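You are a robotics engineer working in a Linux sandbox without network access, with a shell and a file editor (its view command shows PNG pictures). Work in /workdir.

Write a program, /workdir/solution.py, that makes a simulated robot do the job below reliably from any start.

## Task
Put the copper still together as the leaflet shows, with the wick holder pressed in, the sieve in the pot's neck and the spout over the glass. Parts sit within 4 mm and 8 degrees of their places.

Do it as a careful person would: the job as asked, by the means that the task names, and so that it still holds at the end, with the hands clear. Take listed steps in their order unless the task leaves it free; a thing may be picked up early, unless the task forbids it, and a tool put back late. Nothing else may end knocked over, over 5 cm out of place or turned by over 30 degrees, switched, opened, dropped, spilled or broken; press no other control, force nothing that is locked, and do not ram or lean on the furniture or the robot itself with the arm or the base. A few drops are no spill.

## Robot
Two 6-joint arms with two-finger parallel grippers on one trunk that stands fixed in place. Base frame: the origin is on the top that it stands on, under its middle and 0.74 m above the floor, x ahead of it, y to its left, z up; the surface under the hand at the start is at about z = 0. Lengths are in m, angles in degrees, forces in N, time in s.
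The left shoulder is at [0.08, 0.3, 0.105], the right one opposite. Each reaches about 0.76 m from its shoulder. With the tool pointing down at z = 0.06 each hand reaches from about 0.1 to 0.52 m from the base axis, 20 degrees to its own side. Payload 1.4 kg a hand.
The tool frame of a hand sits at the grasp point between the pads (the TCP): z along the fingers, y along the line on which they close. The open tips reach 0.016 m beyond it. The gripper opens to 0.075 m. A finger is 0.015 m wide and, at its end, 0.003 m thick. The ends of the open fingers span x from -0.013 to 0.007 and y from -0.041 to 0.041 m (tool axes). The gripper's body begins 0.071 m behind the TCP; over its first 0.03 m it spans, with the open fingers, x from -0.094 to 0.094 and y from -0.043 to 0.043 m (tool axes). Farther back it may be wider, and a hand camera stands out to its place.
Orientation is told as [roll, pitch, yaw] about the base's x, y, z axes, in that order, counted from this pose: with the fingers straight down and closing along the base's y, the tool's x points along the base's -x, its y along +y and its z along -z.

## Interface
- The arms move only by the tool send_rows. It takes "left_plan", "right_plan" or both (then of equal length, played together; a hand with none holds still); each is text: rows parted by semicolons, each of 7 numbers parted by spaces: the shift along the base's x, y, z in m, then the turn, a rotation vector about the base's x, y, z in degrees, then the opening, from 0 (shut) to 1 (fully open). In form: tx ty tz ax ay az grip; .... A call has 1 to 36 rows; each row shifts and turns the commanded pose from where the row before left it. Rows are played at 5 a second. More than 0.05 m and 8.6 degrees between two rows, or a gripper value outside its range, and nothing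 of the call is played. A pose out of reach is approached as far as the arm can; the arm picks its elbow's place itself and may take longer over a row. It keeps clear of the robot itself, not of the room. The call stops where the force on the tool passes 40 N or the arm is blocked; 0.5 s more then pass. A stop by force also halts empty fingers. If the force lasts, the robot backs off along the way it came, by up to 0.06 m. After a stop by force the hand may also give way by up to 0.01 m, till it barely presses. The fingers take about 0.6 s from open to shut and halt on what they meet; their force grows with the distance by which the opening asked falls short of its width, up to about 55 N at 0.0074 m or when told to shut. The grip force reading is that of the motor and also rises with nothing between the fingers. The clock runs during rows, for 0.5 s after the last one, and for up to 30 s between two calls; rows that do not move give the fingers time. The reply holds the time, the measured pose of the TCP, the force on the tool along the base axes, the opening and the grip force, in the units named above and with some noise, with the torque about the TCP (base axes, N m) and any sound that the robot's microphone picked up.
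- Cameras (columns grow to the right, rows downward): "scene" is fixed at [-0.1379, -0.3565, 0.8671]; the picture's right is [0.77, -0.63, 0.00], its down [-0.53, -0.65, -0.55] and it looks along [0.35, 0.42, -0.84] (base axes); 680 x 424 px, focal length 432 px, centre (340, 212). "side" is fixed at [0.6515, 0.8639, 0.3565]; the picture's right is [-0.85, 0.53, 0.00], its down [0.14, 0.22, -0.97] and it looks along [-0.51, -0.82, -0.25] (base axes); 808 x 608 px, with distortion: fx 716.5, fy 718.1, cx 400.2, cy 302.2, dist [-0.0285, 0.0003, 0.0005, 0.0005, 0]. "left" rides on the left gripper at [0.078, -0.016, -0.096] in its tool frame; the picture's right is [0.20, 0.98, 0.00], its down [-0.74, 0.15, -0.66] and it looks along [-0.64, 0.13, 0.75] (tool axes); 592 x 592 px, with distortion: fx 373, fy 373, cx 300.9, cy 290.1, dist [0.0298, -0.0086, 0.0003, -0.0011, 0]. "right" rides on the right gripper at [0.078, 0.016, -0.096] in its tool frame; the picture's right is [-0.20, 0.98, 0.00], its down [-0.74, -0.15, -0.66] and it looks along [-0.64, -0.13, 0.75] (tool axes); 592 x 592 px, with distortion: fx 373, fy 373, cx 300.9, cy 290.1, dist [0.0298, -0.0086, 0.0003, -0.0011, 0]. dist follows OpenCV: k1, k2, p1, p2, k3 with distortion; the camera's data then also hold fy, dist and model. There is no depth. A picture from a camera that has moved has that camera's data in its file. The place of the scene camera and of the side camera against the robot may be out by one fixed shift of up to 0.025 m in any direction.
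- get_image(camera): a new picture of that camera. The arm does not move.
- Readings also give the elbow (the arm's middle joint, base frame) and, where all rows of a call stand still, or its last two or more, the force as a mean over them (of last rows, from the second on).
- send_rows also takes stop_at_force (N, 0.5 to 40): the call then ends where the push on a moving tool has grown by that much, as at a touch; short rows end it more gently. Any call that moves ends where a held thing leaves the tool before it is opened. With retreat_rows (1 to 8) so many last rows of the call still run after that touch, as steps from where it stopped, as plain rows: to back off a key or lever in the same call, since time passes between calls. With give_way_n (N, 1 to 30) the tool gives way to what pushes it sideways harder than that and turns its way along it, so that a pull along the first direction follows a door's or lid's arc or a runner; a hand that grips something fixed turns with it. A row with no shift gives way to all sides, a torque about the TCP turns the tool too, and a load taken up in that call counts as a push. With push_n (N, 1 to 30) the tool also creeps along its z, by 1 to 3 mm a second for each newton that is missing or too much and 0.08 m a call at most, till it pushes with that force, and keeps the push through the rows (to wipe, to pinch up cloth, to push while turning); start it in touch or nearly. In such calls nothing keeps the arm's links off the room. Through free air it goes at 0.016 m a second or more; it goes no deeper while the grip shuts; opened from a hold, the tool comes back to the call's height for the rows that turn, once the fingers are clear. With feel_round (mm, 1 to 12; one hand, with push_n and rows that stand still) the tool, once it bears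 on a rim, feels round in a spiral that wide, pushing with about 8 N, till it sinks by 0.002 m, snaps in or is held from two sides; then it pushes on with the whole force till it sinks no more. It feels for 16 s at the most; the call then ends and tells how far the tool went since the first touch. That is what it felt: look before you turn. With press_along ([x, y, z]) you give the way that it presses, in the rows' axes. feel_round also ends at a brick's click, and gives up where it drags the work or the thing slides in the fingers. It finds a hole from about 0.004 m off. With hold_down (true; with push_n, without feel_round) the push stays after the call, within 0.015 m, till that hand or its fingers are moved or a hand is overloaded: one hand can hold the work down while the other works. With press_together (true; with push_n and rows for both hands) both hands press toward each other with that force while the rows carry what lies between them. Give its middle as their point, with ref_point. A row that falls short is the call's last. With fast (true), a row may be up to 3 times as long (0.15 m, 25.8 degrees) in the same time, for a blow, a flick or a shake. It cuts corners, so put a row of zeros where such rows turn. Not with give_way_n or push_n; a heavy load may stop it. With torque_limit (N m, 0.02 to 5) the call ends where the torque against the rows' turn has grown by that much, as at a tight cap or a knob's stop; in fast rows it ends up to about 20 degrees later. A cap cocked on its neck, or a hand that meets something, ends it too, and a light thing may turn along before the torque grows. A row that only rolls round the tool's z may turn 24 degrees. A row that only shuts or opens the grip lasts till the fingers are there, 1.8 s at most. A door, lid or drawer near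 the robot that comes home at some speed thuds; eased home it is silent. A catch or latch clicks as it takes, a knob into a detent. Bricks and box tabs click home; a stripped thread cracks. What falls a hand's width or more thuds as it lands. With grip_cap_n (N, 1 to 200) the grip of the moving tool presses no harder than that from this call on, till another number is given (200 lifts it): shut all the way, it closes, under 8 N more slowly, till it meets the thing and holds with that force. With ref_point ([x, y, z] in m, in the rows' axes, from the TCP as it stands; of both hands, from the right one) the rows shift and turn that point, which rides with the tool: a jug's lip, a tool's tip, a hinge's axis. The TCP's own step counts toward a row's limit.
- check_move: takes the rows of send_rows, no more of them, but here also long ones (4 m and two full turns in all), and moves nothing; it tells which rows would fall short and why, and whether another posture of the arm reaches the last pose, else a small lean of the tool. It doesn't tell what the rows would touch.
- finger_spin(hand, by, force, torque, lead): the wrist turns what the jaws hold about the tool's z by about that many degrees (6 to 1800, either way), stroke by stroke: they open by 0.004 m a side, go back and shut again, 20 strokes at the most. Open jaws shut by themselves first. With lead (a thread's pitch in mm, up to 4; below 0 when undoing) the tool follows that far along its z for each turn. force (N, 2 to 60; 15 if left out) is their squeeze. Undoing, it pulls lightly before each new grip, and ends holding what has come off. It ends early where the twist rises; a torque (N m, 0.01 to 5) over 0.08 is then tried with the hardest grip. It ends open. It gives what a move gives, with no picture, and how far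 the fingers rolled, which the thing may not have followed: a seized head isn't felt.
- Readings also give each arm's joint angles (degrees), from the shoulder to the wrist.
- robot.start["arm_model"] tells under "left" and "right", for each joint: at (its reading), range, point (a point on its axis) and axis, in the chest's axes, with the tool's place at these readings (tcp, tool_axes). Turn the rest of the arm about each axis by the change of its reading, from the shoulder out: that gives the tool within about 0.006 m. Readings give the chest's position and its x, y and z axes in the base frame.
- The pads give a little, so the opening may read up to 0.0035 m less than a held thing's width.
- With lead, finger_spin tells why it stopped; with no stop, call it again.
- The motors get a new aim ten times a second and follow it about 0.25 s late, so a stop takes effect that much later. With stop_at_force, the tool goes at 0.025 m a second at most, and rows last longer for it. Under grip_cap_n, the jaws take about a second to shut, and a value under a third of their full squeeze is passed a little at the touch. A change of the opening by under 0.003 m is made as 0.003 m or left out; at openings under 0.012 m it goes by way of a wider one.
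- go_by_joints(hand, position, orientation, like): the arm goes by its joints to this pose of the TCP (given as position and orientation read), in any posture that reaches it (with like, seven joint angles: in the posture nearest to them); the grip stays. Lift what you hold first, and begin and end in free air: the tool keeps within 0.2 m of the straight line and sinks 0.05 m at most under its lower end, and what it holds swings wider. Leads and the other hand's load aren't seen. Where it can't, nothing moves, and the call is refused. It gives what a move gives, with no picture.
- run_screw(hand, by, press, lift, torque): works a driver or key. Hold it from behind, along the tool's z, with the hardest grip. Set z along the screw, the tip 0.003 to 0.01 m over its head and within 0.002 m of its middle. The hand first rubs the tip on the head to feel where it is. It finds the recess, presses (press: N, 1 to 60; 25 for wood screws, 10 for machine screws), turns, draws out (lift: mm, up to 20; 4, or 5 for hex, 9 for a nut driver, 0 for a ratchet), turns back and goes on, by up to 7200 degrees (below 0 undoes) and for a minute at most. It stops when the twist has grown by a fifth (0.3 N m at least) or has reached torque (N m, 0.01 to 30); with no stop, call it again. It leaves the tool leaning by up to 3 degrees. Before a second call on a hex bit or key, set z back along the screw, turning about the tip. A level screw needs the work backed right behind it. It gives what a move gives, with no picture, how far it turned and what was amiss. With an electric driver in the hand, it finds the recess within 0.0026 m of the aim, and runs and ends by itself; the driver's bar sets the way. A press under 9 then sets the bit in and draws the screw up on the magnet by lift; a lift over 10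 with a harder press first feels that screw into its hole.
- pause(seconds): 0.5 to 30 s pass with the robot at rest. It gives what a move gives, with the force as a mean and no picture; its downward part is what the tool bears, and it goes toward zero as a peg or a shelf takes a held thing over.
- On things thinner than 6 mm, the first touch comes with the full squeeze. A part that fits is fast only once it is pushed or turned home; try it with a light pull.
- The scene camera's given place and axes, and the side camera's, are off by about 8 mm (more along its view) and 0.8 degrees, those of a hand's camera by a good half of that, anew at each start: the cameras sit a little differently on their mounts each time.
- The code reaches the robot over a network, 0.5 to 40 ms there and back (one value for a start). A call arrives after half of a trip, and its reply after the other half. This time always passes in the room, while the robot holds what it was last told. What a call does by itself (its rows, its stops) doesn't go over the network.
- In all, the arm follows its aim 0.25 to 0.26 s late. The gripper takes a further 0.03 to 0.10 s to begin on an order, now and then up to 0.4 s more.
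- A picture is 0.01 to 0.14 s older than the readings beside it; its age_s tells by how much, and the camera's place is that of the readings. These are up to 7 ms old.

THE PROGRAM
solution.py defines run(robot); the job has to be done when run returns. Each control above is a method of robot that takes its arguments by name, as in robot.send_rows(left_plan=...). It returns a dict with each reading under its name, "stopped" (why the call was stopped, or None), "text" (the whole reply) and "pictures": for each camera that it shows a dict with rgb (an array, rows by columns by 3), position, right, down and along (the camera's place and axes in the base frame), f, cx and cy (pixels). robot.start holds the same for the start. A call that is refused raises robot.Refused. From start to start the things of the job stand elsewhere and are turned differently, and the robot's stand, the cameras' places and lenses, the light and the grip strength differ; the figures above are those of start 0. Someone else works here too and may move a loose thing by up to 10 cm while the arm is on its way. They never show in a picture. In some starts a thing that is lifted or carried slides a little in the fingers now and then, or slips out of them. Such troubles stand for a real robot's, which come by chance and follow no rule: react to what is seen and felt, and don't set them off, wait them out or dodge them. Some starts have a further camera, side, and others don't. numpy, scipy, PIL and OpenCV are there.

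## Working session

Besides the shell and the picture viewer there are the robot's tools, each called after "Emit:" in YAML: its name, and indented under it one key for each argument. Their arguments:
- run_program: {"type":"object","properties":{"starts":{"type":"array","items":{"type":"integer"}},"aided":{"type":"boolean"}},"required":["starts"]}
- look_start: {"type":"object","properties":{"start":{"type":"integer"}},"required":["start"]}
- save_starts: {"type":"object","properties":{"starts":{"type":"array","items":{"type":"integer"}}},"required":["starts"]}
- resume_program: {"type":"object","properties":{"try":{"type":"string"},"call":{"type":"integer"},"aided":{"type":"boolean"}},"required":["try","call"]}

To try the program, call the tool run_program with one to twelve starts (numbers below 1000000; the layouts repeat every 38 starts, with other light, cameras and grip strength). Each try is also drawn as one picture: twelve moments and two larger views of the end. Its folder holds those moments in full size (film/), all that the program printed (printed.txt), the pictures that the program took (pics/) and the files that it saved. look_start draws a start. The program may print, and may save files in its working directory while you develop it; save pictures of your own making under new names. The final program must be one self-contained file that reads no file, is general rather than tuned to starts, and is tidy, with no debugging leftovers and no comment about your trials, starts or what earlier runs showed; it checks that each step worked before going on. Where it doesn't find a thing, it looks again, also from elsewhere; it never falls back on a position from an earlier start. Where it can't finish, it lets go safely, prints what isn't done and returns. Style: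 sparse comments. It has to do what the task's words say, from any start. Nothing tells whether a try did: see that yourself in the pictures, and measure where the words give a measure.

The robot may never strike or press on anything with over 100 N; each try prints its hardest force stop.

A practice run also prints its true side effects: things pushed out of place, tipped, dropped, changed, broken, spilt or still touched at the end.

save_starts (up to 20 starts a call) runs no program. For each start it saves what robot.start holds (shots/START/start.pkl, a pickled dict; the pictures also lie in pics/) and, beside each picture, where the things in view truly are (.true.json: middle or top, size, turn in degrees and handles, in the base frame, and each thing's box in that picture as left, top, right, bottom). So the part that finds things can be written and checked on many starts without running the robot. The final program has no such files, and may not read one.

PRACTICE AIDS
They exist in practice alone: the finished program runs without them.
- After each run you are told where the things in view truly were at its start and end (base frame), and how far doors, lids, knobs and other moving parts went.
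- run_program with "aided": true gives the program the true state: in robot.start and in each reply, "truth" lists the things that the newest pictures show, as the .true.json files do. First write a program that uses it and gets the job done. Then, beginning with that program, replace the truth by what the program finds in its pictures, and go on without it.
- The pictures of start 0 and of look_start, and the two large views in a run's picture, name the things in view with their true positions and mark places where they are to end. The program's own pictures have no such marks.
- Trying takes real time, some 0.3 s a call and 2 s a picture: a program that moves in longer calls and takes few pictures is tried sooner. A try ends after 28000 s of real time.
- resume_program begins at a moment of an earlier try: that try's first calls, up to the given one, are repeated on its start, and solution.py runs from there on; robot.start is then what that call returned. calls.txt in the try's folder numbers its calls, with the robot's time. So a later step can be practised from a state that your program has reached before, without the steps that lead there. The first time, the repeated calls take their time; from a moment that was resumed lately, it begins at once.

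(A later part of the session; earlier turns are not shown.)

Emit:
run_program:
  starts: [204,205,206,207,208,209,210,211,213]
  aided: true

```text
start 204: the program ran to its end; ended at 686 s after 330 calls; force stops 0; side effects: none; picture: runs/027_start204/film.png
truly, at the start (base frame, m): spirit burner middle [0.203, 0.114, 0.015], turned 50.0 degrees; iron trivet middle [0.475, 0.086, 0.034], turned 79.0 degrees; copper pot middle [0.481, 0.325, 0.045], turned -55.0 degrees; herb sieve middle [0.079, 0.168, 0.019], turned 131.0 degrees; copper column middle [0.49, -0.146, 0.029], turned -67.0 degrees; copper onion dome middle [0.22, 0.356, 0.037], turned 120.0 degrees; small glass middle [0.215, -0.15, 0.02], turned 65.0 degrees; copper cooling pail middle [0.133, -0.508, 0.045], turned -91.0 degrees; copper coil middle [0.142, -0.023, 0.024], turned -51.0 degrees; swan neck pipe middle [0.47, -0.335, 0.077], turned -90.0 degrees; round thermometer middle [0.538, -0.28, 0.016], turned 66.0 degrees; wick holder middle [0.378, -0.437, 0.011], turned -102.0 degrees; leaflet middle [0.651, -0.026, 0.133], turned -90.0 degrees
truly, at the end (base frame, m): 
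t 686 calls 312 pics 103 cpu 91 MB 226 todo ['sieve', 'coil', 'thermometer']

start 205: the program ran to its end; ended at 592 s after 278 calls; force stops 0; side effects: none; picture: runs/027_start205/film.png
truly, at the start (base frame, m): spirit burner middle [0.111, 0.11, 0.015], turned 110.0 degrees; iron trivet middle [0.288, 0.248, 0.034], turned 122.0 degrees; copper pot middle [0.569, 0.196, 0.045], turned -20.0 degrees; herb sieve middle [0.21, 0.012, 0.019], turned -124.0 degrees; copper column middle [0.332, 0.131, 0.029], turned 37.0 degrees; copper onion dome middle [0.442, 0.379, 0.037], turned 118.0 degrees; small glass middle [0.382, -0.32, 0.02], turned 108.0 degrees; copper cooling pail middle [0.457, -0.133, 0.045], turned -168.0 degrees; copper coil middle [0.114, -0.095, 0.024], turned -6.0 degrees; swan neck pipe middle [0.47, -0.385, 0.077], turned -90.0 degrees; round thermometer middle [0.168, -0.402, 0.016], turned -91.0 degrees; wick holder middle [0.449, -0.495, 0.011], turned 36.0 degrees; leaflet middle [0.642, -0.148, 0.133], turned -91.0 degrees
truly, at the end (base frame, m): spirit burner middle [0.463, 0.141, 0.019], turned 138.0 degrees; iron trivet middle [0.37, 0.246, 0.034], turned 116.0 degrees; copper pot middle [0.244, 0.362, 0.043], turned 26.0 degrees; herb sieve middle [0.442, 0.028, 0.019], turned -151.0 degrees; copper column middle [0.433, -0.067, 0.024], turned -120.0 degrees; copper onion dome middle [0.39, 0.117, 0.026], turned -111.0 degrees; small glass middle [0.56, 0.085, 0.02], turned 98.0 degrees; copper cooling pail middle [0.457, -0.134, 0.045], turned -168.0 degrees; copper coil middle [0.114, -0.095, 0.024], turned -6.0 degrees; swan neck pipe middle [0.47, -0.385, 0.077], turned -90.0 degrees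; round thermometer middle [0.168, -0.402, 0.016], turned -91.0 degrees; wick holder middle [0.146, -0.065, 0.011], turned 2.0 degrees; leaflet middle [0.642, -0.148, 0.133], turned -91.0 degrees
t 592 calls 264 pics 89 cpu 97 MB 217 todo ['trivet', 'pail', 'coil']

start 206: the program ran to its end; ended at 704 s after 334 calls; force stops 0; side effects: still column on the floor; picture: runs/027_start206/film.png
truly, at the start (base frame, m): spirit burner middle [0.474, 0.317, 0.015], turned -19.0 degrees; iron trivet middle [0.463, -0.004, 0.034], turned -126.0 degrees; copper pot middle [0.195, 0.291, 0.045], turned 175.0 degrees; herb sieve middle [0.519, 0.241, 0.019], turned 0.0 degrees; copper column middle [0.429, 0.156, 0.029], turned -174.0 degrees; copper onion dome middle [0.33, 0.189, 0.037], turned -114.0 degrees; small glass middle [0.142, -0.397, 0.02], turned 107.0 degrees; copper cooling pail middle [0.345, -0.426, 0.045], turned -63.0 degrees; copper coil middle [0.504, -0.294, 0.024], turned -129.0 degrees; swan neck pipe middle [0.47, -0.435, 0.077], turned -90.0 degrees; round thermometer middle [0.153, -0.236, 0.016], turned -172.0 degrees; wick holder middle [0.201, -0.193, 0.011], turned -75.0 degrees
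truly, at the end (base frame, m): spirit burner middle [0.487, 0.29, 0.015], turned -15.0 degrees; iron trivet middle [0.485, -0.126, 0.034], turned -140.0 degrees; copper pot middle [0.14, -0.172, 0.045], turned 52.0 degrees; herb sieve middle [0.426, 0.199, 0.012], turned -62.0 degrees; copper column middle [0.753, -0.063, -0.716], turned 140.0 degrees; copper onion dome middle [0.183, 0.202, 0.025], turned 108.0 degrees; small glass middle [0.38, 0.105, 0.02], turned -143.0 degrees; copper cooling pail middle [0.456, 0.04, 0.045], turned 99.0 degrees; copper coil middle [0.072, 0.147, 0.024], turned 127.0 degrees; swan neck pipe middle [0.47, -0.435, 0.077], turned -90.0 degrees; round thermometer middle [0.154, -0.243, 0.01], turned -170.0 degrees; wick holder middle [0.329, 0.185, 0.011], turned -161.0 degrees
t 704 calls 314 pics 107 cpu 101 MB 218 todo ['pipe', 'thermometer']

start 207: the program ran to its end; ended at 807 s after 386 calls; force stops 2, the hardest at 77 N; side effects: none; picture: runs/027_start207/film.png
truly, at the start (base frame, m): spirit burner middle [0.216, 0.063, 0.015], turned 59.0 degrees; iron trivet middle [0.457, 0.037, 0.034], turned 9.0 degrees; copper pot middle [0.109, 0.081, 0.045], turned 92.0 degrees; herb sieve middle [0.317, 0.026, 0.019], turned -158.0 degrees; copper column middle [0.471, -0.144, 0.029], turned 169.0 degrees; copper onion dome middle [0.238, 0.326, 0.037], turned 145.0 degrees; small glass middle [0.155, -0.238, 0.02], turned 145.0 degrees; copper cooling pail middle [0.194, -0.092, 0.045], turned 85.0 degrees; copper coil middle [0.358, -0.442, 0.024], turned 77.0 degrees; swan neck pipe middle [0.47, -0.435, 0.077], turned -90.0 degrees; round thermometer middle [0.372, -0.539, 0.016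], turned 56.0 degrees
truly, at the end (base frame, m): spirit burner middle [0.145, -0.15, 0.015], turned 32.0 degrees; iron trivet middle [0.21, -0.235, 0.036], turned -160.0 degrees; copper pot middle [0.482, -0.829, 0.013], turned -40.0 degrees; herb sieve middle [0.317, 0.026, 0.019], turned -158.0 degrees; copper column middle [0.373, -0.244, 0.044], turned 151.0 degrees; copper onion dome middle [0.191, -0.084, 0.026], turned 49.0 degrees; small glass middle [0.307, 0.449, 0.02], turned 170.0 degrees; copper cooling pail middle [0.34, 0.08, 0.05], turned -4.0 degrees; copper coil middle [0.51, -0.226, 0.024], turned 175.0 degrees; swan neck pipe middle [0.385, 0.266, 0.01], turned 106.0 degrees; round thermometer middle [0.445, 0.15, 0.016], turned 39.0 degrees; wick holder middle [0.501, 0.174, 0.011], turned 101.0 degrees; leaflet middle [0.648, -0.15, 0.133], turned -91.0 degrees
t 807 calls 366 pics 127 cpu 114 MB 310 todo ['sieve']

start 208: the program ran to its end; ended at 766 s after 358 calls; force stops 0; side effects: still pot is still touched; picture: runs/027_start208/film.png
truly, at the start (base frame, m): spirit burner middle [0.337, 0.293, 0.015], turned 80.0 degrees; iron trivet middle [0.178, 0.442, 0.034], turned -99.0 degrees; copper pot middle [0.447, 0.163, 0.045], turned -148.0 degrees; herb sieve middle [0.444, 0.007, 0.019], turned -168.0 degrees; copper column middle [0.256, 0.221, 0.029], turned -161.0 degrees; copper onion dome middle [0.313, 0.539, 0.037], turned 108.0 degrees; small glass middle [0.218, 0.072, 0.02], turned 58.0 degrees; copper cooling pail middle [0.065, -0.149, 0.045], turned -80.0 degrees; copper coil middle [0.203, -0.355, 0.024], turned -94.0 degrees; swan neck pipe middle [0.47, -0.235, 0.077],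 turned -90.0 degrees; round thermometer middle [0.512, -0.057, 0.016], turned 159.0 degrees; wick holder middle [0.309, -0.242, 0.014], turned -8.0 degrees; leaflet middle [0.649, 0.05, 0.133], turned -90.0 degrees
truly, at the end (base frame, m): spirit burner middle [0.169, -0.189, 0.015], turned -61.0 degrees; iron trivet middle [0.496, -0.034, 0.034], turned 40.0 degrees; copper pot middle [0.072, -0.136, 0.056], turned -127.0 degrees; herb sieve middle [0.349, -0.421, 0.012], turned 92.0 degrees; copper column middle [0.182, -0.093, 0.029], turned 27.0 degrees; copper onion dome middle [0.349, -0.15, 0.037], turned 2.0 degrees; small glass middle [0.127, 0.285, 0.02], turned -156.0 degrees; copper cooling pail middle [0.356, -0.302, 0.044], turned 121.0 degrees; copper coil middle [0.087, 0.139, 0.024], turned 109.0 degrees; swan neck pipe middle [0.319, 0.301, 0.01], turned 148.0 degrees; round thermometer middle [0.545, -0.119, 0.01], turned 80.0 degrees; wick holder middle [0.309, -0.242, 0.014], turned -8.0 degrees
t 766 calls 338 pics 121 cpu 107 MB 253 todo ['wick', 'thermometer']

start 209: the program ran to its end; ended at 849 s after 416 calls; force stops 0; side effects: none; picture: runs/027_start209/film.png
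truly, at the start (base frame, m): spirit burner middle [0.459, 0.435, 0.015], turned 75.0 degrees; iron trivet middle [0.429, 0.596, 0.034], turned -24.0 degrees; copper pot middle [0.58, 0.501, 0.045], turned 177.0 degrees; herb sieve middle [0.431, 0.295, 0.019], turned -171.0 degrees; copper column middle [0.482, 0.219, 0.029], turned -90.0 degrees; copper onion dome middle [0.207, 0.388, 0.037], turned 158.0 degrees; small glass middle [0.389, -0.098, 0.02], turned -159.0 degrees; copper cooling pail middle [0.159, -0.126, 0.045], turned 174.0 degrees; copper coil middle [0.202, 0.004, 0.024], turned -78.0 degrees; swan neck pipe middle [0.47, -0.135, 0.077], turned -90.0 degrees; round thermometer middle [0.226, -0.208, 0.016], turned -34.0 degrees; wick holder middle [0.212, 0.065, 0.011], turned -22.0 degrees; leaflet middle [0.649, 0.15, 0.133], turned -90.0 degrees
truly, at the end (base frame, m): spirit burner middle [0.207, -0.295, 0.015], turned 150.0 degrees; iron trivet middle [0.462, 0.267, 0.036], turned 154.0 degrees; copper pot middle [0.443, 0.021, 0.045], turned -170.0 degrees; herb sieve middle [0.404, -0.242, 0.019], turned -133.0 degrees; copper column middle [0.421, -0.163, 0.029], turned 94.0 degrees; copper onion dome middle [0.439, -0.325, 0.037], turned 109.0 degrees; small glass middle [0.356, -0.094, 0.02], turned -131.0 degrees; copper cooling pail middle [0.144, -0.121, 0.045], turned 180.0 degrees; copper coil middle [0.223, -0.097, 0.025], turned -94.0 degrees; swan neck pipe middle [0.244, 0.599, 0.01], turned -148.0 degrees; round thermometer middle [0.24, 0.174, 0.015], turned -42.0 degrees; wick holder middle [0.108, 0.138, 0.014], turned -27.0 degrees
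t 849 calls 394 pics 134 cpu 121 MB 258 todo ['pail']

start 210: the program ran to its end; ended at 643 s after 293 calls; force stops 0; side effects: none; picture: runs/027_start210/film.png
truly, at the start (base frame, m): spirit burner middle [0.19, 0.015, 0.015], turned -37.0 degrees; iron trivet middle [0.275, 0.434, 0.034], turned -170.0 degrees; copper pot middle [0.443, 0.285, 0.045], turned -35.0 degrees; herb sieve middle [0.475, 0.132, 0.019], turned -172.0 degrees; copper column middle [0.489, 0.444, 0.029], turned 37.0 degrees; copper onion dome middle [0.401, 0.43, 0.037], turned -90.0 degrees; small glass middle [0.21, 0.106, 0.02], turned -104.0 degrees; copper cooling pail middle [0.4, -0.312, 0.045], turned 94.0 degrees; copper coil middle [0.334, -0.298, 0.024], turned -9.0 degrees; swan neck pipe middle [0.47, -0.185, 0.077], turned -90.0 degrees; round thermometer middle [0.556, -0.156, 0.016], turned 126.0 degrees; wick holder middle [0.316, -0.338, 0.011], turned -44.0 degrees; leaflet middle [0.633, 0.105, 0.133], turned -93.0 degrees
truly, at the end (base frame, m): spirit burner middle [0.358, -0.219, 0.019], turned -32.0 degrees; iron trivet middle [0.245, -0.363, 0.036], turned -15.0 degrees; copper pot middle [0.443, 0.285, 0.045], turned -35.0 degrees; herb sieve middle [0.292, -0.104, 0.025], turned 38.0 degrees; copper column middle [0.418, 0.024, 0.024], turned 180.0 degrees; copper onion dome middle [0.49, 0.357, 0.025], turned 9.0 degrees; small glass middle [0.152, 0.138, 0.02], turned -105.0 degrees; copper cooling pail middle [0.295, 0.3, 0.03], turned -39.0 degrees; copper coil middle [0.334, -0.301, 0.024], turned -9.0 degrees; swan neck pipe middle [0.223, 0.552, 0.01], turned 106.0 degrees; round thermometer middle [0.555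, -0.156, 0.016], turned 126.0 degrees; wick holder middle [0.316, -0.338, 0.011], turned -44.0 degrees; leaflet middle [0.636, 0.105, 0.133], turned -93.0 degrees
t 643 calls 279 pics 102 cpu 106 MB 317 todo ['wick', 'pot', 'glass']

start 211: the program ran to its end; ended at 770 s after 398 calls; force stops 0; side effects: none; picture: runs/027_start211/film.png
truly, at the start (base frame, m): spirit burner middle [0.302, 0.368, 0.015], turned -149.0 degrees; iron trivet middle [0.143, 0.562, 0.034], turned -89.0 degrees; copper pot middle [0.485, 0.478, 0.045], turned 97.0 degrees; herb sieve middle [0.461, 0.257, 0.019], turned 43.0 degrees; copper column middle [0.296, 0.467, 0.029], turned -82.0 degrees; copper onion dome middle [0.44, 0.373, 0.037], turned -177.0 degrees; small glass middle [0.077, -0.13, 0.02], turned 119.0 degrees; copper cooling pail middle [0.448, 0.124, 0.045], turned -52.0 degrees; copper coil middle [0.437, -0.308, 0.024], turned 106.0 degrees; swan neck pipe middle [0.47, -0.135, 0.077], turned -90.0 degrees; round thermometer middle [0.319, -0.094, 0.016], turned -153.0 degrees; wick holder middle [0.497, -0.03, 0.011], turned -90.0 degrees; leaflet middle [0.626, 0.161, 0.133], turned -88.0 degrees
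truly, at the end (base frame, m): 
t 770 calls 380 pics 136 cpu 109 MB 210 todo ['wick', 'glass', 'thermometer']

start 213: the program ran to its end; ended at 807 s after 384 calls; force stops 0; side effects: none; picture: runs/027_start213/film.png
truly, at the start (base frame, m): spirit burner middle [0.472, 0.042, 0.015], turned -144.0 degrees; iron trivet middle [0.189, 0.417, 0.034], turned -90.0 degrees; copper pot middle [0.472, 0.381, 0.045], turned -64.0 degrees; herb sieve middle [0.462, 0.141, 0.019], turned -68.0 degrees; copper column middle [0.227, 0.214, 0.029], turned -50.0 degrees; copper onion dome middle [0.347, 0.426, 0.037], turned -109.0 degrees; small glass middle [0.354, -0.323, 0.02], turned 126.0 degrees; copper cooling pail middle [0.183, -0.355, 0.045], turned -70.0 degrees; copper coil middle [0.467, -0.075, 0.024], turned 93.0 degrees; swan neck pipe middle [0.47, -0.235, 0.077], turned -90.0 degrees; round thermometer middle [0.514, -0.221, 0.016], turned -41.0 degrees; wick holder middle [0.412, 0.079, 0.011], turned -74.0 degrees; leaflet middle [0.649, 0.05, 0.133], turned -90.0 degrees
truly, at the end (base frame, m): spirit burner middle [0.476, -0.006, 0.019], turned -85.0 degrees; iron trivet middle [0.208, -0.117, 0.036], turned 21.0 degrees; copper pot middle [0.221, -0.372, 0.043], turned 130.0 degrees; herb sieve middle [0.462, 0.141, 0.019], turned -68.0 degrees; copper column middle [0.319, 0.307, 0.024], turned -158.0 degrees; copper onion dome middle [0.321, -0.171, 0.03], turned -103.0 degrees; small glass middle [0.486, -0.429, 0.02], turned -64.0 degrees; copper cooling pail middle [0.438, 0.22, 0.03], turned -58.0 degrees; copper coil middle [0.401, -0.339, 0.024], turned 23.0 degrees; swan neck pipe middle [0.353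, 0.495, 0.01], turned -105.0 degrees; round thermometer middle [-0.023, 0.182, 0.016], turned -75.0 degrees; wick holder middle [0.037, -0.173, 0.011], turned -53.0 degrees
t 806 calls 364 pics 125 cpu 110 MB 262 todo ['sieve']
```

```bash
cd /workdir; ls; wc -l src/*.py; cat solution.py; tail -3 tmp/h0.log; ps aux | grep -c hog.py; free -m; ls runs | tail -30
```

```text
build.py
data
dev
pics
runs
shots
solution.py
src
start0
tmp
   153 src/a_kin.py
   218 src/b_geom.py
    94 src/c_models.py
   397 src/d_world.py
   126 src/e_motion.py
    61 src/f_net.py
   497 src/g_sight.py
   323 src/h_plan.py
   421 src/i_job.py
  2290 total
import sys; sys.path.insert(0,'/workdir/dev')
from drops import run
116170 0.5350
120166 0.5385
124173 0.5311
3
               total        used        free      shared  buff/cache   available
Mem:            3984        1194        2444          13         603        2789
Swap:              0           0           0
024_start158
024_start160
024_start161
024_start163
025_start191
025_start193
025_start194
025_start196
025_start197
025_start199
025_start201
025_start202
026_start204
026_start205
026_start206
026_start207
026_start208
026_start209
026_start210
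026_start211
026_start212
027_start204
027_start205
027_start206
027_start207
027_start208
027_start209
027_start210
027_start211
027_start213
```

```bash
cd /workdir; cat src/a_kin.py src/b_geom.py src/c_models.py
```

```text
"""Puts the copper still together with two arms and their hand cameras."""
import base64
import zlib
from collections import Counter, namedtuple
from functools import cache, cached_property
from itertools import takewhile

import cv2
import numpy as np
from scipy.sparse.csgraph import dijkstra
from scipy.spatial import ConvexHull, cKDTree
from scipy.spatial.transform import Rotation

MM, DEG = 1e-3, np.pi / 180
UP = np.array([0.0, 0.0, 1.0])
FAR = 0.05


class Trouble(Exception):
    """A step did not go as planned."""


class Lost(Exception):
    """The job cannot be finished."""


# ---------------------------------------------------------------- poses

def dot(a, b):
    return (a * b).sum(-1)


def norm(v):
    return np.linalg.norm(v, axis=-1)


def unit(v):
    v = np.asarray(v, float)
    return v / np.maximum(norm(v), 1e-12)[..., None]


def pose(R=None, p=(0, 0, 0)):
    p = np.asarray(p, float)
    R = np.eye(3) if R is None else np.asarray(R, float)
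    T = np.zeros(np.broadcast_shapes(R.shape[:-2], p.shape[:-1]) + (4, 4))
    T[..., :3, :3], T[..., :3, 3], T[..., 3, 3] = R, p, 1
    return T


def shift(p):
    return pose(None, p)


def spin(axis, angle):
    """Turns about the x, y or z axis (0, 1, 2)."""
    c, s, i, j = np.cos(angle), np.sin(angle), (axis + 1) % 3, (axis + 2) % 3
    T = np.zeros(np.shape(angle) + (4, 4)) + np.eye(4)
    T[..., i, i], T[..., i, j], T[..., j, i], T[..., j, j] = c, -s, s, c
    return T


def inv(T):
    R = T[..., :3, :3].swapaxes(-1, -2)
    return pose(R, -(R @ T[..., :3, 3:])[..., 0])


def apply(T, points):
    return np.asarray(points) @ T[..., :3, :3].swapaxes(-1, -2) + (T[..., None, :3, 3] if T.ndim > 2 else T[:3, 3])


def nudge(T, step):
    """T shifted by step[:3] and turned about its origin by step[3:], both in the outer axes."""
    return pose(Rotation.from_rotvec(step[..., 3:]).as_matrix() @ T[..., :3, :3], T[..., :3, 3] + step[..., :3])


def offset(A, B):
    """The step that nudges A to B."""
    turn = Rotation.from_matrix(B[..., :3, :3] @ A[..., :3, :3].swapaxes(-1, -2)).as_rotvec()
    return np.concatenate([B[..., :3, 3] - A[..., :3, 3], turn], -1)


def apart(A, B):
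    """How much two poses differ, as a length: a degree counts as half a millimetre."""
    return norm(offset(A, B) / [1, 1, 1, 35, 35, 35])


def small(step):
    return nudge(np.eye(4), np.asarray(step, float))


def tilt(T):
    return np.arccos(np.clip(T[..., 2, 2], -1, 1))


def heading(T):
    return np.arctan2(T[1, 0] - T[0, 1], T[0, 0] + T[1, 1])


# ---------------------------------------------------------------- kinematics

SIDE = {'left': 1.0, 'right': -1.0}
DOWN = np.diag([-1.0, 1.0, -1.0])
UPPER, FORE, FORE_BEND, WRIST, TOOL_Z, TOOL_X = 0.264, 0.25224, 13.76 * DEG, 0.074, 0.1663, 0.044
LIMITS = DEG * np.array([[-145, -80, 42, -88, -80, -118], [145, 110, 165, 88, 80, 118]])
FULL = 0.075


def foot(hand):
    return np.array([0.06, 0.3 * SIDE[hand], 0.105])


def links(q):
    """Frames of the upper arm, forearm, wrist and tool, from the arm's foot."""
    q = np.moveaxis(np.asarray(q, float), -1, 0)
    upper = spin(2, q[0]) @ shift([0.02, 0, 0]) @ spin(1, q[1])
    fore = upper @ shift([0, 0, UPPER]) @ spin(1, q[2])
    wrist = fore @ shift([-FORE * np.sin(FORE_BEND), 0, FORE * np.cos(FORE_BEND)]) @ spin(1, q[3])
    tool = wrist @ shift([0, 0, WRIST]) @ spin(0, -q[4]) @ spin(2, q[5]) @ shift([TOOL_X, 0, TOOL_Z])
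    return upper, fore, wrist, tool


def joints(T):
    """Joint angles for tool poses given from the arm's foot; out of reach, the elbow is straight."""
    x, z = T[..., :3, 0], T[..., :3, 2]
    knuckle = T[..., :3, 3] - TOOL_Z * z - TOOL_X * x
    q0 = np.arctan2(knuckle[..., 1], knuckle[..., 0])
    out = np.stack([np.cos(q0), np.sin(q0), 0 * q0], -1)
    across = np.cross(UP, out)
    pitch = np.arctan2(dot(z, out), z[..., 2]) % (2 * np.pi)
    r, h = dot(knuckle, out) - 0.02 - WRIST * np.sin(pitch), knuckle[..., 2] - WRIST * np.cos(pitch)
    bend = np.arccos(np.clip((r * r + h * h - UPPER ** 2 - FORE ** 2) / (2 * UPPER * FORE), -1, 1))
    q1 = np.arctan2(r, h) - np.arctan2(FORE * np.sin(bend), UPPER + FORE * np.cos(bend))
    x0 = out * np.cos(pitch)[..., None] - UP * np.sin(pitch)[..., None]
    return np.stack([q0, q1, bend + FORE_BEND, pitch - q1 - bend - FORE_BEND,
                     np.arcsin(np.clip(dot(z, across), -1, 1)), np.arctan2(dot(x, np.cross(z, x0)), dot(x, x0))], -1)


def room(q):
    """How far the joints are from their limits and the wrist from the base axis, as an angle."""
    elbow, pitch = q[..., 1] + q[..., 2], q[..., 1:4].sum(-1)
    out = 0.02 + UPPER * np.sin(q[..., 1]) + FORE * np.sin(elbow - FORE_BEND) + WRIST * np.sin(pitch)
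    return np.minimum(np.minimum(q - LIMITS[0], LIMITS[1] - q).min(-1), 4 * (out - 0.06))


def read_pose(reply, hand):
    R = Rotation.from_euler('xyz', reply[hand + '_orientation'], degrees=True).as_matrix() @ DOWN
    return pose(R, reply[hand + '_position'])


def mount(hand):
    s = SIDE[hand]
    u, _, vt = np.linalg.svd([[0.2031 * s, -0.7389, -0.6425], [0.9792, 0.1533 * s, 0.1333 * s], [0, -0.6562, 0.7546]])
    return pose(u @ vt, [0.078, -0.016 * s, -0.096])
from a_kin import *


# ---------------------------------------------------------------- solids

def spread(counts):
    """For runs of the given lengths: the run of each element and the fraction along it."""
    counts = np.maximum(np.ceil(counts), 1).astype(int)
    run = np.repeat(np.arange(len(counts)), counts)
    return run, (np.arange(len(run)) - (np.cumsum(counts) - counts)[run] + 0.5) / counts[run]


def bezier(points, count):
    a, b, c, d = np.array(points, float)
    t = np.linspace(0, 1, count)[:, None]
    return (1 - t) ** 3 * a + 3 * t * (1 - t) ** 2 * b + 3 * t * t * (1 - t) * c + t ** 3 * d


class Lathe:
    """A turned solid about z. Profile rows: radius, height (mm) and the label of the faces from there on."""

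    def __init__(self, profile, at=(0, 0, 0), notch=0.0):
        self.rz = np.array([p[:2] for p in profile], float) * MM
        self.at, self.notch, self.labels = np.array(at, float) * MM, notch * MM, []
        for p in profile[:-1]:
            self.labels.append(p[2] if len(p) > 2 else self.labels[-1])
        self.step = np.diff(self.rz, axis=0)
        self.normal = unit(self.step[:, ::-1] * [1, -1])
        middle = (self.rz[:, 1].min() + self.rz[:, 1].max()) / 2
        self.centre, self.radius = self.at + middle * UP, norm(self.rz - [0, middle]).max()

    def kept(self, x, y):
        return (x < 0) | (abs(y) >= self.notch)

    def place(self, rz, turn):
        return np.c_[rz[:, 0] * np.cos(turn), rz[:, 0] * np.sin(turn), rz[:, 1]]

    def hit(self, eye, rays):
        o = eye - self.at
        (r0, z0), (dr, dz) = self.rz[:-1].T, self.step.T
        flat = abs(dz) < 1e-7
        slope = dr / np.where(flat, 1, dz)
        aa, ab = dot(rays[:, :2], rays[:, :2])[:, None], (rays[:, :2] @ o[:2])[:, None]
        rise = rays[:, 2:] + 1e-12
        a, b = r0 + slope * (o[2] - z0), slope * rise
        A, B = aa - b * b, ab - a * b
        disc = B * B - A * (o[:2] @ o[:2] - a * a)
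        t = (-B - np.sign(dz) * np.sqrt(np.maximum(disc, 0))) / (A + 1e-18)
        u = np.where(disc > 0, (o[2] + t * rise - z0) / np.where(flat, 1, dz), -1)
        t[:, flat] = (z0[flat] - o[2]) / rise
        r2 = o[:2] @ o[:2] + t[:, flat] * (2 * ab + t[:, flat] * aa)
        u[:, flat] = (np.sqrt(np.maximum(r2, 0)) - r0[flat]) / dr[flat]
        ok = (u >= 0) & (u <= 1) & (t > 0)
        if self.notch:
            ok &= self.kept(o[0] + t * rays[:, :1], o[1] + t * rays[:, 1:2])
        t[~ok] = np.inf
        return t.min(1), t.argmin(1)

    def edges(self, eye, spacing):
        """Points on the creases and the outline, their directions and the outward normals there."""
        o = eye - self.at
        far, bearing = np.hypot(o[0], o[1]), np.arctan2(o[1], o[0])
        (r, z), n, before = self.rz[:-1].T, self.normal, np.roll(self.normal, 1, 0)
        i, u = spread(2 * np.pi * r / spacing)
        turn = 2 * np.pi * u
        view = np.c_[far * np.cos(turn - bearing) - r[i], o[2] - z[i]]
        front, front_before = dot(view, n[i]) > 0, dot(view, before[i]) > 0
        crease = (dot(n, before) < 0.8) | (np.array(self.labels) != np.roll(self.labels, 1))
        ok = (r[i] > 0) & ((front != front_before) | (front & crease[i]))
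        i, turn = i[ok], turn[ok]
        c = (r - n[:, 1] * (o[2] - z) / (n[:, 0] + 1e-12)) / (far + 1e-12)
        j, u = spread(norm(self.step) / spacing)
        j, u = j[abs(c[j]) < 1], u[abs(c[j]) < 1]
        side = bearing + np.r_[np.arccos(c[j]), -np.arccos(c[j])]
        j, u = np.tile(j, 2), np.tile(u, 2)
        points = self.place(np.r_[self.rz[i], self.rz[j] + u[:, None] * self.step[j]], np.r_[turn, side])
        along = np.r_[np.c_[-np.sin(turn), np.cos(turn), 0 * turn], unit(self.place(self.step[j], side))]
        out = self.place(np.r_[unit(n + before)[i], n[j]], np.r_[turn, side])
        ok = self.kept(points[:, 0], points[:, 1])
        return points[ok] + self.at, along[ok], out[ok]

    @cached_property
    def field(self):
        cell, corner = 0.5 * MM, np.array([0, self.rz[:, 1].min() - FAR])
        solid = np.zeros(((self.rz.max(0) + FAR - corner) / cell + 2).astype(int)[::-1], np.uint8)
        cv2.fillPoly(solid, [np.rint((self.rz - corner) / cell).astype(np.int32)], 1)
        inside, outside = (cv2.distanceTransform(m, cv2.DIST_L2, cv2.DIST_MASK_PRECISE) for m in (solid, 1 - solid))
        return cell, corner[1], (outside - inside) * cell

    def distance(self, points):
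        cell, low, field = self.field
        x, y, z = (points - self.at).T
        row = np.clip((z - low) / cell + 0.5, 0, len(field) - 1).astype(int)
        return field[row, np.minimum(np.hypot(x, y) / cell + 0.5, field.shape[1] - 1).astype(int)]

    def balls(self, spacing):
        j, u = spread(norm(self.step) / spacing)
        rz = self.rz[j] + (u - u[np.searchsorted(j, j)])[:, None] * self.step[j]
        i, u = spread(2 * np.pi * rz[:, 0] / spacing)
        return np.c_[self.place(rz[i], 2 * np.pi * u) + self.at, 0 * u]


class Tube:
    """A round tube along a path (mm)."""

    def __init__(self, path, thickness, label):
        self.path, self.bore, self.labels = np.array(path, float) * MM, thickness * MM / 2, [label]
        self.beads = self.middle(0.4 * self.bore)
        self.tree = cKDTree(self.beads)
        self.centre = (self.path.min(0) + self.path.max(0)) / 2
        self.radius = norm(self.path - self.centre).max() + self.bore

    def middle(self, spacing):
        length = np.r_[0, np.cumsum(norm(np.diff(self.path, axis=0)))]
        s = np.linspace(0, length[-1], int(length[-1] / spacing) + 2)
        return np.stack([np.interp(s, length, a) for a in self.path.T], 1)

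    def hit(self, eye, rays):
        c = self.beads - eye
        mid = rays @ c.T
        i, j = np.nonzero(mid > np.sqrt(np.maximum(dot(c, c) - self.bore ** 2, 0)))
        t = np.full(len(rays), np.inf)
        np.minimum.at(t, i, mid[i, j] - np.sqrt(np.maximum(mid[i, j] ** 2 - dot(c, c)[j] + self.bore ** 2, 0)))
        return t, np.zeros(len(t), int)

    def edges(self, eye, spacing):
        mid = self.middle(spacing)
        along = unit(np.gradient(mid, axis=0))
        view = eye - mid - along * dot(eye - mid, along)[:, None]
        lean = np.minimum(self.bore / norm(view), 1)[:, None]
        side = np.cross(along, unit(view)) * np.sqrt(1 - lean ** 2)
        out = np.r_[unit(view) * lean + side, unit(view) * lean - side]
        return np.r_[mid, mid] + self.bore * out, np.r_[along, along], out

    def distance(self, points):
        return self.tree.query(points, distance_upper_bound=2 * FAR)[0] - self.bore

    def balls(self, spacing):
        mid = self.middle(spacing)
        return np.c_[mid, np.full(len(mid), self.bore)]


class Hull:
    """The convex hull of some corners (mm)."""

    def __init__(self, corners, label):
        self.corners, self.labels = np.array(corners, float) * MM, [label]
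        hull = ConvexHull(self.corners)
        self.planes = np.unique(hull.equations.round(9), axis=0)
        n = hull.equations[:, :3]
        sides = np.array([(*np.delete(hull.simplices[f], k), f, g) for f in range(len(n))
                          for k, g in enumerate(hull.neighbors[f]) if f < g and n[f] @ n[g] < 0.9999])
        self.ends, self.faces = sides[:, :2], n[sides[:, 2:]]
        self.centre = (self.corners.min(0) + self.corners.max(0)) / 2
        self.radius = norm(self.corners - self.centre).max()

    def hit(self, eye, rays):
        rate = rays @ self.planes[:, :3].T + 1e-15
        t = -(self.planes[:, :3] @ eye + self.planes[:, 3]) / rate
        near, far = np.where(rate < 0, t, -np.inf).max(1), np.where(rate > 0, t, np.inf).min(1)
        return np.where((near < far) & (near > 0), near, np.inf), np.zeros(len(t), int)

    def edges(self, eye, spacing):
        a, b = self.corners[self.ends.T]
        front = dot(self.faces, (eye - a)[:, None]) > 0
        shown = (front[:, 0] != front[:, 1]) | (front[:, 0] & (dot(self.faces[:, 0], self.faces[:, 1]) < 0.8))
        i, u = spread(norm(b - a) / spacing)
        i, u = i[shown[i]], u[shown[i]]
        return a[i] + (b - a)[i] * u[:, None], unit(b - a)[i], unit(self.faces.sum(1))[i]

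    def distance(self, points):
        return (self.planes[:, :3] @ points.T + self.planes[:, 3:]).max(0)

    def balls(self, spacing):
        return np.c_[self.corners, np.zeros(len(self.corners))]


def box(xs, ys, zs, label=''):
    return Hull([(x, y, z) for x in xs for y in ys for z in zs], label)


class Shape:
    """Some solids that make one body."""

    def __init__(self, *solids):
        self.solids = solids
        points = np.concatenate([s.balls(5 * MM) for s in solids])
        self.low, self.high = (points[:, :3] - points[:, 3:]).min(0), (points[:, :3] + points[:, 3:]).max(0)
        self.centre = (self.low + self.high) / 2
        self.radius = (norm(points[:, :3] - self.centre) + points[:, 3]).max() + MM

    @cached_property
    def balls(self):
        spacing = 4 * MM + self.radius / 7
        balls = np.concatenate([s.balls(spacing) for s in self.solids])
        balls = balls[np.argsort(-norm(balls[:, :3] - self.centre))]
        return balls[np.unique(np.rint(balls[:, :3] / spacing), axis=0, return_index=True)[1]]

    @cached_property
    def classes(self):
        return [np.array([LABELS.index(label) for label in s.labels]) for s in self.solids]

    def cast(self, T, eye, rays):
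        """Distance to the first face that each ray meets, and the class of that face."""
        eye, rays = apply(inv(T), eye), rays @ T[:3, :3]
        best, kind = np.full(len(rays), np.inf), np.zeros(len(rays), int)
        for solid, classes in zip(self.solids, self.classes):
            c = solid.centre - eye
            mid = rays @ c
            near = np.flatnonzero((c @ c - mid * mid < solid.radius ** 2) & (mid > -solid.radius))
            if len(near):
                t, face = solid.hit(eye, rays[near])
                nearer = t < best[near]
                best[near[nearer]], kind[near[nearer]] = t[nearer], classes[face[nearer]]
        return best, kind

    def distance(self, points):
        return np.min([s.distance(points) for s in self.solids], 0)
from b_geom import *


# ---------------------------------------------------------------- the kit (mm)

def ring(inner, outer, low, high, bevel, label, **more):
    return Lathe([(inner, low, label), (outer, low), (outer, high), (inner + bevel, high), (inner, high - bevel),
                  (inner, low)], **more)


def post(radius, low, high, label, at):
    return Lathe([(0, low, label), (radius, low), (radius, high), (0, high)], at=at)


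def helix():
    turn = np.linspace(270, 1440, 80) * DEG
    return np.r_[bezier([(0, 0, 33.5), (-16.8, -3.4, 36.5), (-15.7, -23.9, 38.3), (0, -21.9, 40)], 14)[:-1],
                 np.c_[21.9 * np.cos(turn), 21.9 * np.sin(turn), 29.14 + 2.305 * turn],
                 bezier([(21.9, 0, 87.1), (23.7, 13.9, 88.5), (3.3, 17.3, 91), (0, 0, 91.8)], 14)[1:]]


def finger():
    tip = [(x, y, z) for x, z, thick in ((-5, 15.5, 2.3), (6.1, 15.5, 2.3), (6.4, 12.9, 2.8)) for y in (0, thick)]
    mid = [(-27.9, 0, -16.6), (7.9, 0, -16.6), (-27.9, 6.6, -16.6), (8.5, 6.6, -16.6)]
    top = [(x, y, -58) for x in (-55.8, 10.7) for y in (0, 21.9)]
    root = [(x, y, -71) for x in (-100, 10.7) for y in (0, 21.9)]
    return Shape(Hull(tip + mid, 'hand'), Hull(mid + top, 'hand'), Hull(top + root, 'hand'))


LEGS = [(43 * np.cos(a * DEG), 43 * np.sin(a * DEG), 0) for a in (90, 210, 330)]
SHAPES = {
    'board': Shape(
        box((-64.4, 230), (-64.6, 64.6), (0, 20), 'board'),
        ring(24.6, 28, 20, 27, 1.1, 'board ring'),
        ring(20.7, 24.1, 20, 25, 1.1, 'board ring', at=(196, 0, 0)),
        *(ring(4.3, 7.9, 20, 32, 1.1, 'board socket', at=at) for at in LEGS),
        ring(36.5, 41.1, 70, 84, 1.5, 'board rim', at=(130, 0, 0), notch=8),
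        Lathe([(0, 20, 'board stand'), (35.9, 20), (25.4, 25.5), (25.4, 57), (32, 64.9), (41, 64.9), (41, 70), (0, 70)],
              at=(130, 0, 0)),
        box((280.2, 480.6), (-77.5, -33.1), (0, 20), 'board strip'),
        box((275.6, 445.8), (122, 158.2), (0, 7.8), 'board rack'),
        post(13, 7.8, 104, 'board rack', (295.7, 140.1, 0)), post(13, 7.8, 22, 'board rack', (425.7, 140.1, 0))),
    'leaflet': Shape(
        Hull([(x, y, z) for x in (-210.4, 210.4) for y, z in ((-96.7, 4.5), (50.4, 259.7), (53, 258.3), (-94, 0))],
             'leaflet')),
    'burner': Shape(Lathe(
        [(0, 0, 'burner'), (23, 0), (23.9, 1), (23.9, 18.8, 'burner top'), (12.1, 30), (8.1, 30), (7.3, 29.2),
         (7.3, 18.4), (0, 18.4)])),
    'wick': Shape(Lathe(
        [(0, 0, 'wick plug'), (5.5, 0), (6.6, 1.1), (6.7, 9.2, 'wick'), (11, 9.2), (11, 20.8),
         (3, 20.8, 'wick tip'), (3.1, 28.1), (0, 28.1)])),
    'trivet': Shape(
        ring(37.7, 47.9, 58.1, 67.9, 1.5, 'trivet'),
        *(Lathe([(0, 0, 'trivet leg'), (2.6, 0), (3.6, 1), (3.6, 58.1), (0, 58.1)], at=at) for at in LEGS)),
    'pot': Shape(Lathe(
        [(0, 0, 'pot'), (34.6, 0), (35.6, 1), (35.6, 7.7), (43.2, 7.7), (47, 16), (49.2, 24), (50, 32), (48.9, 40),
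         (46.3, 48), (41.6, 56), (33.8, 63), (24, 70, 'pot neck'), (24, 89.9), (21.9, 89.9), (20.7, 88.6, 'pot inside'),
         (20.7, 71), (17, 71), (17, 70), (40, 40), (33, 5), (0, 5)])),
    'sieve': Shape(Lathe(
        [(0, 0, 'sieve'), (19.8, 0), (19.8, 2.5), (2.6, 2.5, 'sieve knob'), (2.6, 20), (6.1, 22.5), (6.3, 34.2),
         (5, 36.5), (0, 36.5)])),
    'column': Shape(Lathe(
        [(17, 0, 'column foot'), (19.3, 0), (20.1, 0.8), (20.1, 11.6, 'column'), (23.9, 11.6), (23.9, 29.5),
         (24.1, 29.5), (24.1, 36.8), (23.9, 36.8), (23.9, 56.8), (22, 56.8), (20.7, 55.4, 'column inside'), (20.7, 15.6),
         (17, 15.6), (17, 0)])),
    'dome': Shape(Lathe(
        [(0, 0, 'dome foot'), (19, 0), (19.9, 0.9), (19.9, 11.8), (23.8, 11.8, 'dome'), (27.2, 18), (29, 24), (29.4, 30),
         (28.3, 36.5), (24.3, 44), (17.4, 50), (11.6, 56), (9.5, 60.2, 'dome neck'), (9.5, 74), (7.4, 74), (5.5, 72.1),
         (5.5, 60), (0, 60)])),
    'glass': Shape(Lathe(
        [(0, 0, 'glass'), (19.3, 0), (20.1, 40), (17, 40, 'glass inside'), (17, 6), (0, 6)])),
    'pail': Shape(
        Lathe([(0, 0, 'pail'), (34.5, 0), (35.5, 1), (35.5, 85.3), (37.5, 86.9), (37.5, 89.7), (33.6, 89.7, 'pail inside'),
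               (33.6, 2.5), (12, 2.5), (12, 33), (9.8, 33), (5.7, 22), (5.7, 2.5), (0, 2.5)]),
        Tube([(34, 0, 11.5), (54.4, 0, 9.3), (59.9, 0, 4)], 6.2, 'pail spout')),
    'coil': Shape(
        Lathe([(0, 0, 'coil stem'), (4, 0), (5, 1), (5, 33.3), (0, 33.3)]),
        Tube(helix(), 6.85, 'coil'),
        Lathe([(0, 90.8, 'coil cup'), (4.7, 90.8), (9, 99.3), (9, 116.3), (10.7, 122), (8.9, 122), (5.5, 117.7),
               (5.5, 105), (0, 105)])),
    'pipe': Shape(
        Lathe([(0, 81.2, 'pipe end'), (4, 81.2), (5, 82.2), (5, 93.2), (10.3, 93.2), (10.3, 95.5), (6.1, 98.7, 'pipe well'),
               (6.1, 132.7), (3.7, 132.7), (2.8, 131.8), (2.8, 112), (0, 112)]),
        Lathe([(0, 0, 'pipe end'), (4, 0), (5, 1), (5, 11.8), (10.3, 11.8), (10.3, 14.1), (6.1, 17.3), (0, 17.3)],
              at=(130, 0, 0)),
        Tube(bezier([(0, 0, 98.8), (38.4, 0, 133.7), (139.4, 0, 127.8), (130, 0, 20.3)], 40), 9.6, 'pipe')),
    'thermometer': Shape(Lathe(
        [(0, 0, 'thermometer stem'), (2, 0), (2.4, 0.5), (2.4, 16.1, 'thermometer'), (14.9, 19), (14.9, 30.4),
         (14.1, 30.4, 'thermometer dial'), (0, 30.4)])),
}
FIXTURES, PARTS = list(SHAPES)[:2], list(SHAPES)[2:]
FINGER, PALM = finger(), Shape(box((-100, 12), (-43, 43), (-95, -68), 'hand'))
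LABELS = ['', 'hand', *dict.fromkeys(label for shape in SHAPES.values() for s in shape.solids for label in s.labels)]
OWNER = np.array([list(SHAPES).index(label.split()[0]) if k > 1 else -1 for k, label in enumerate(LABELS)])
```

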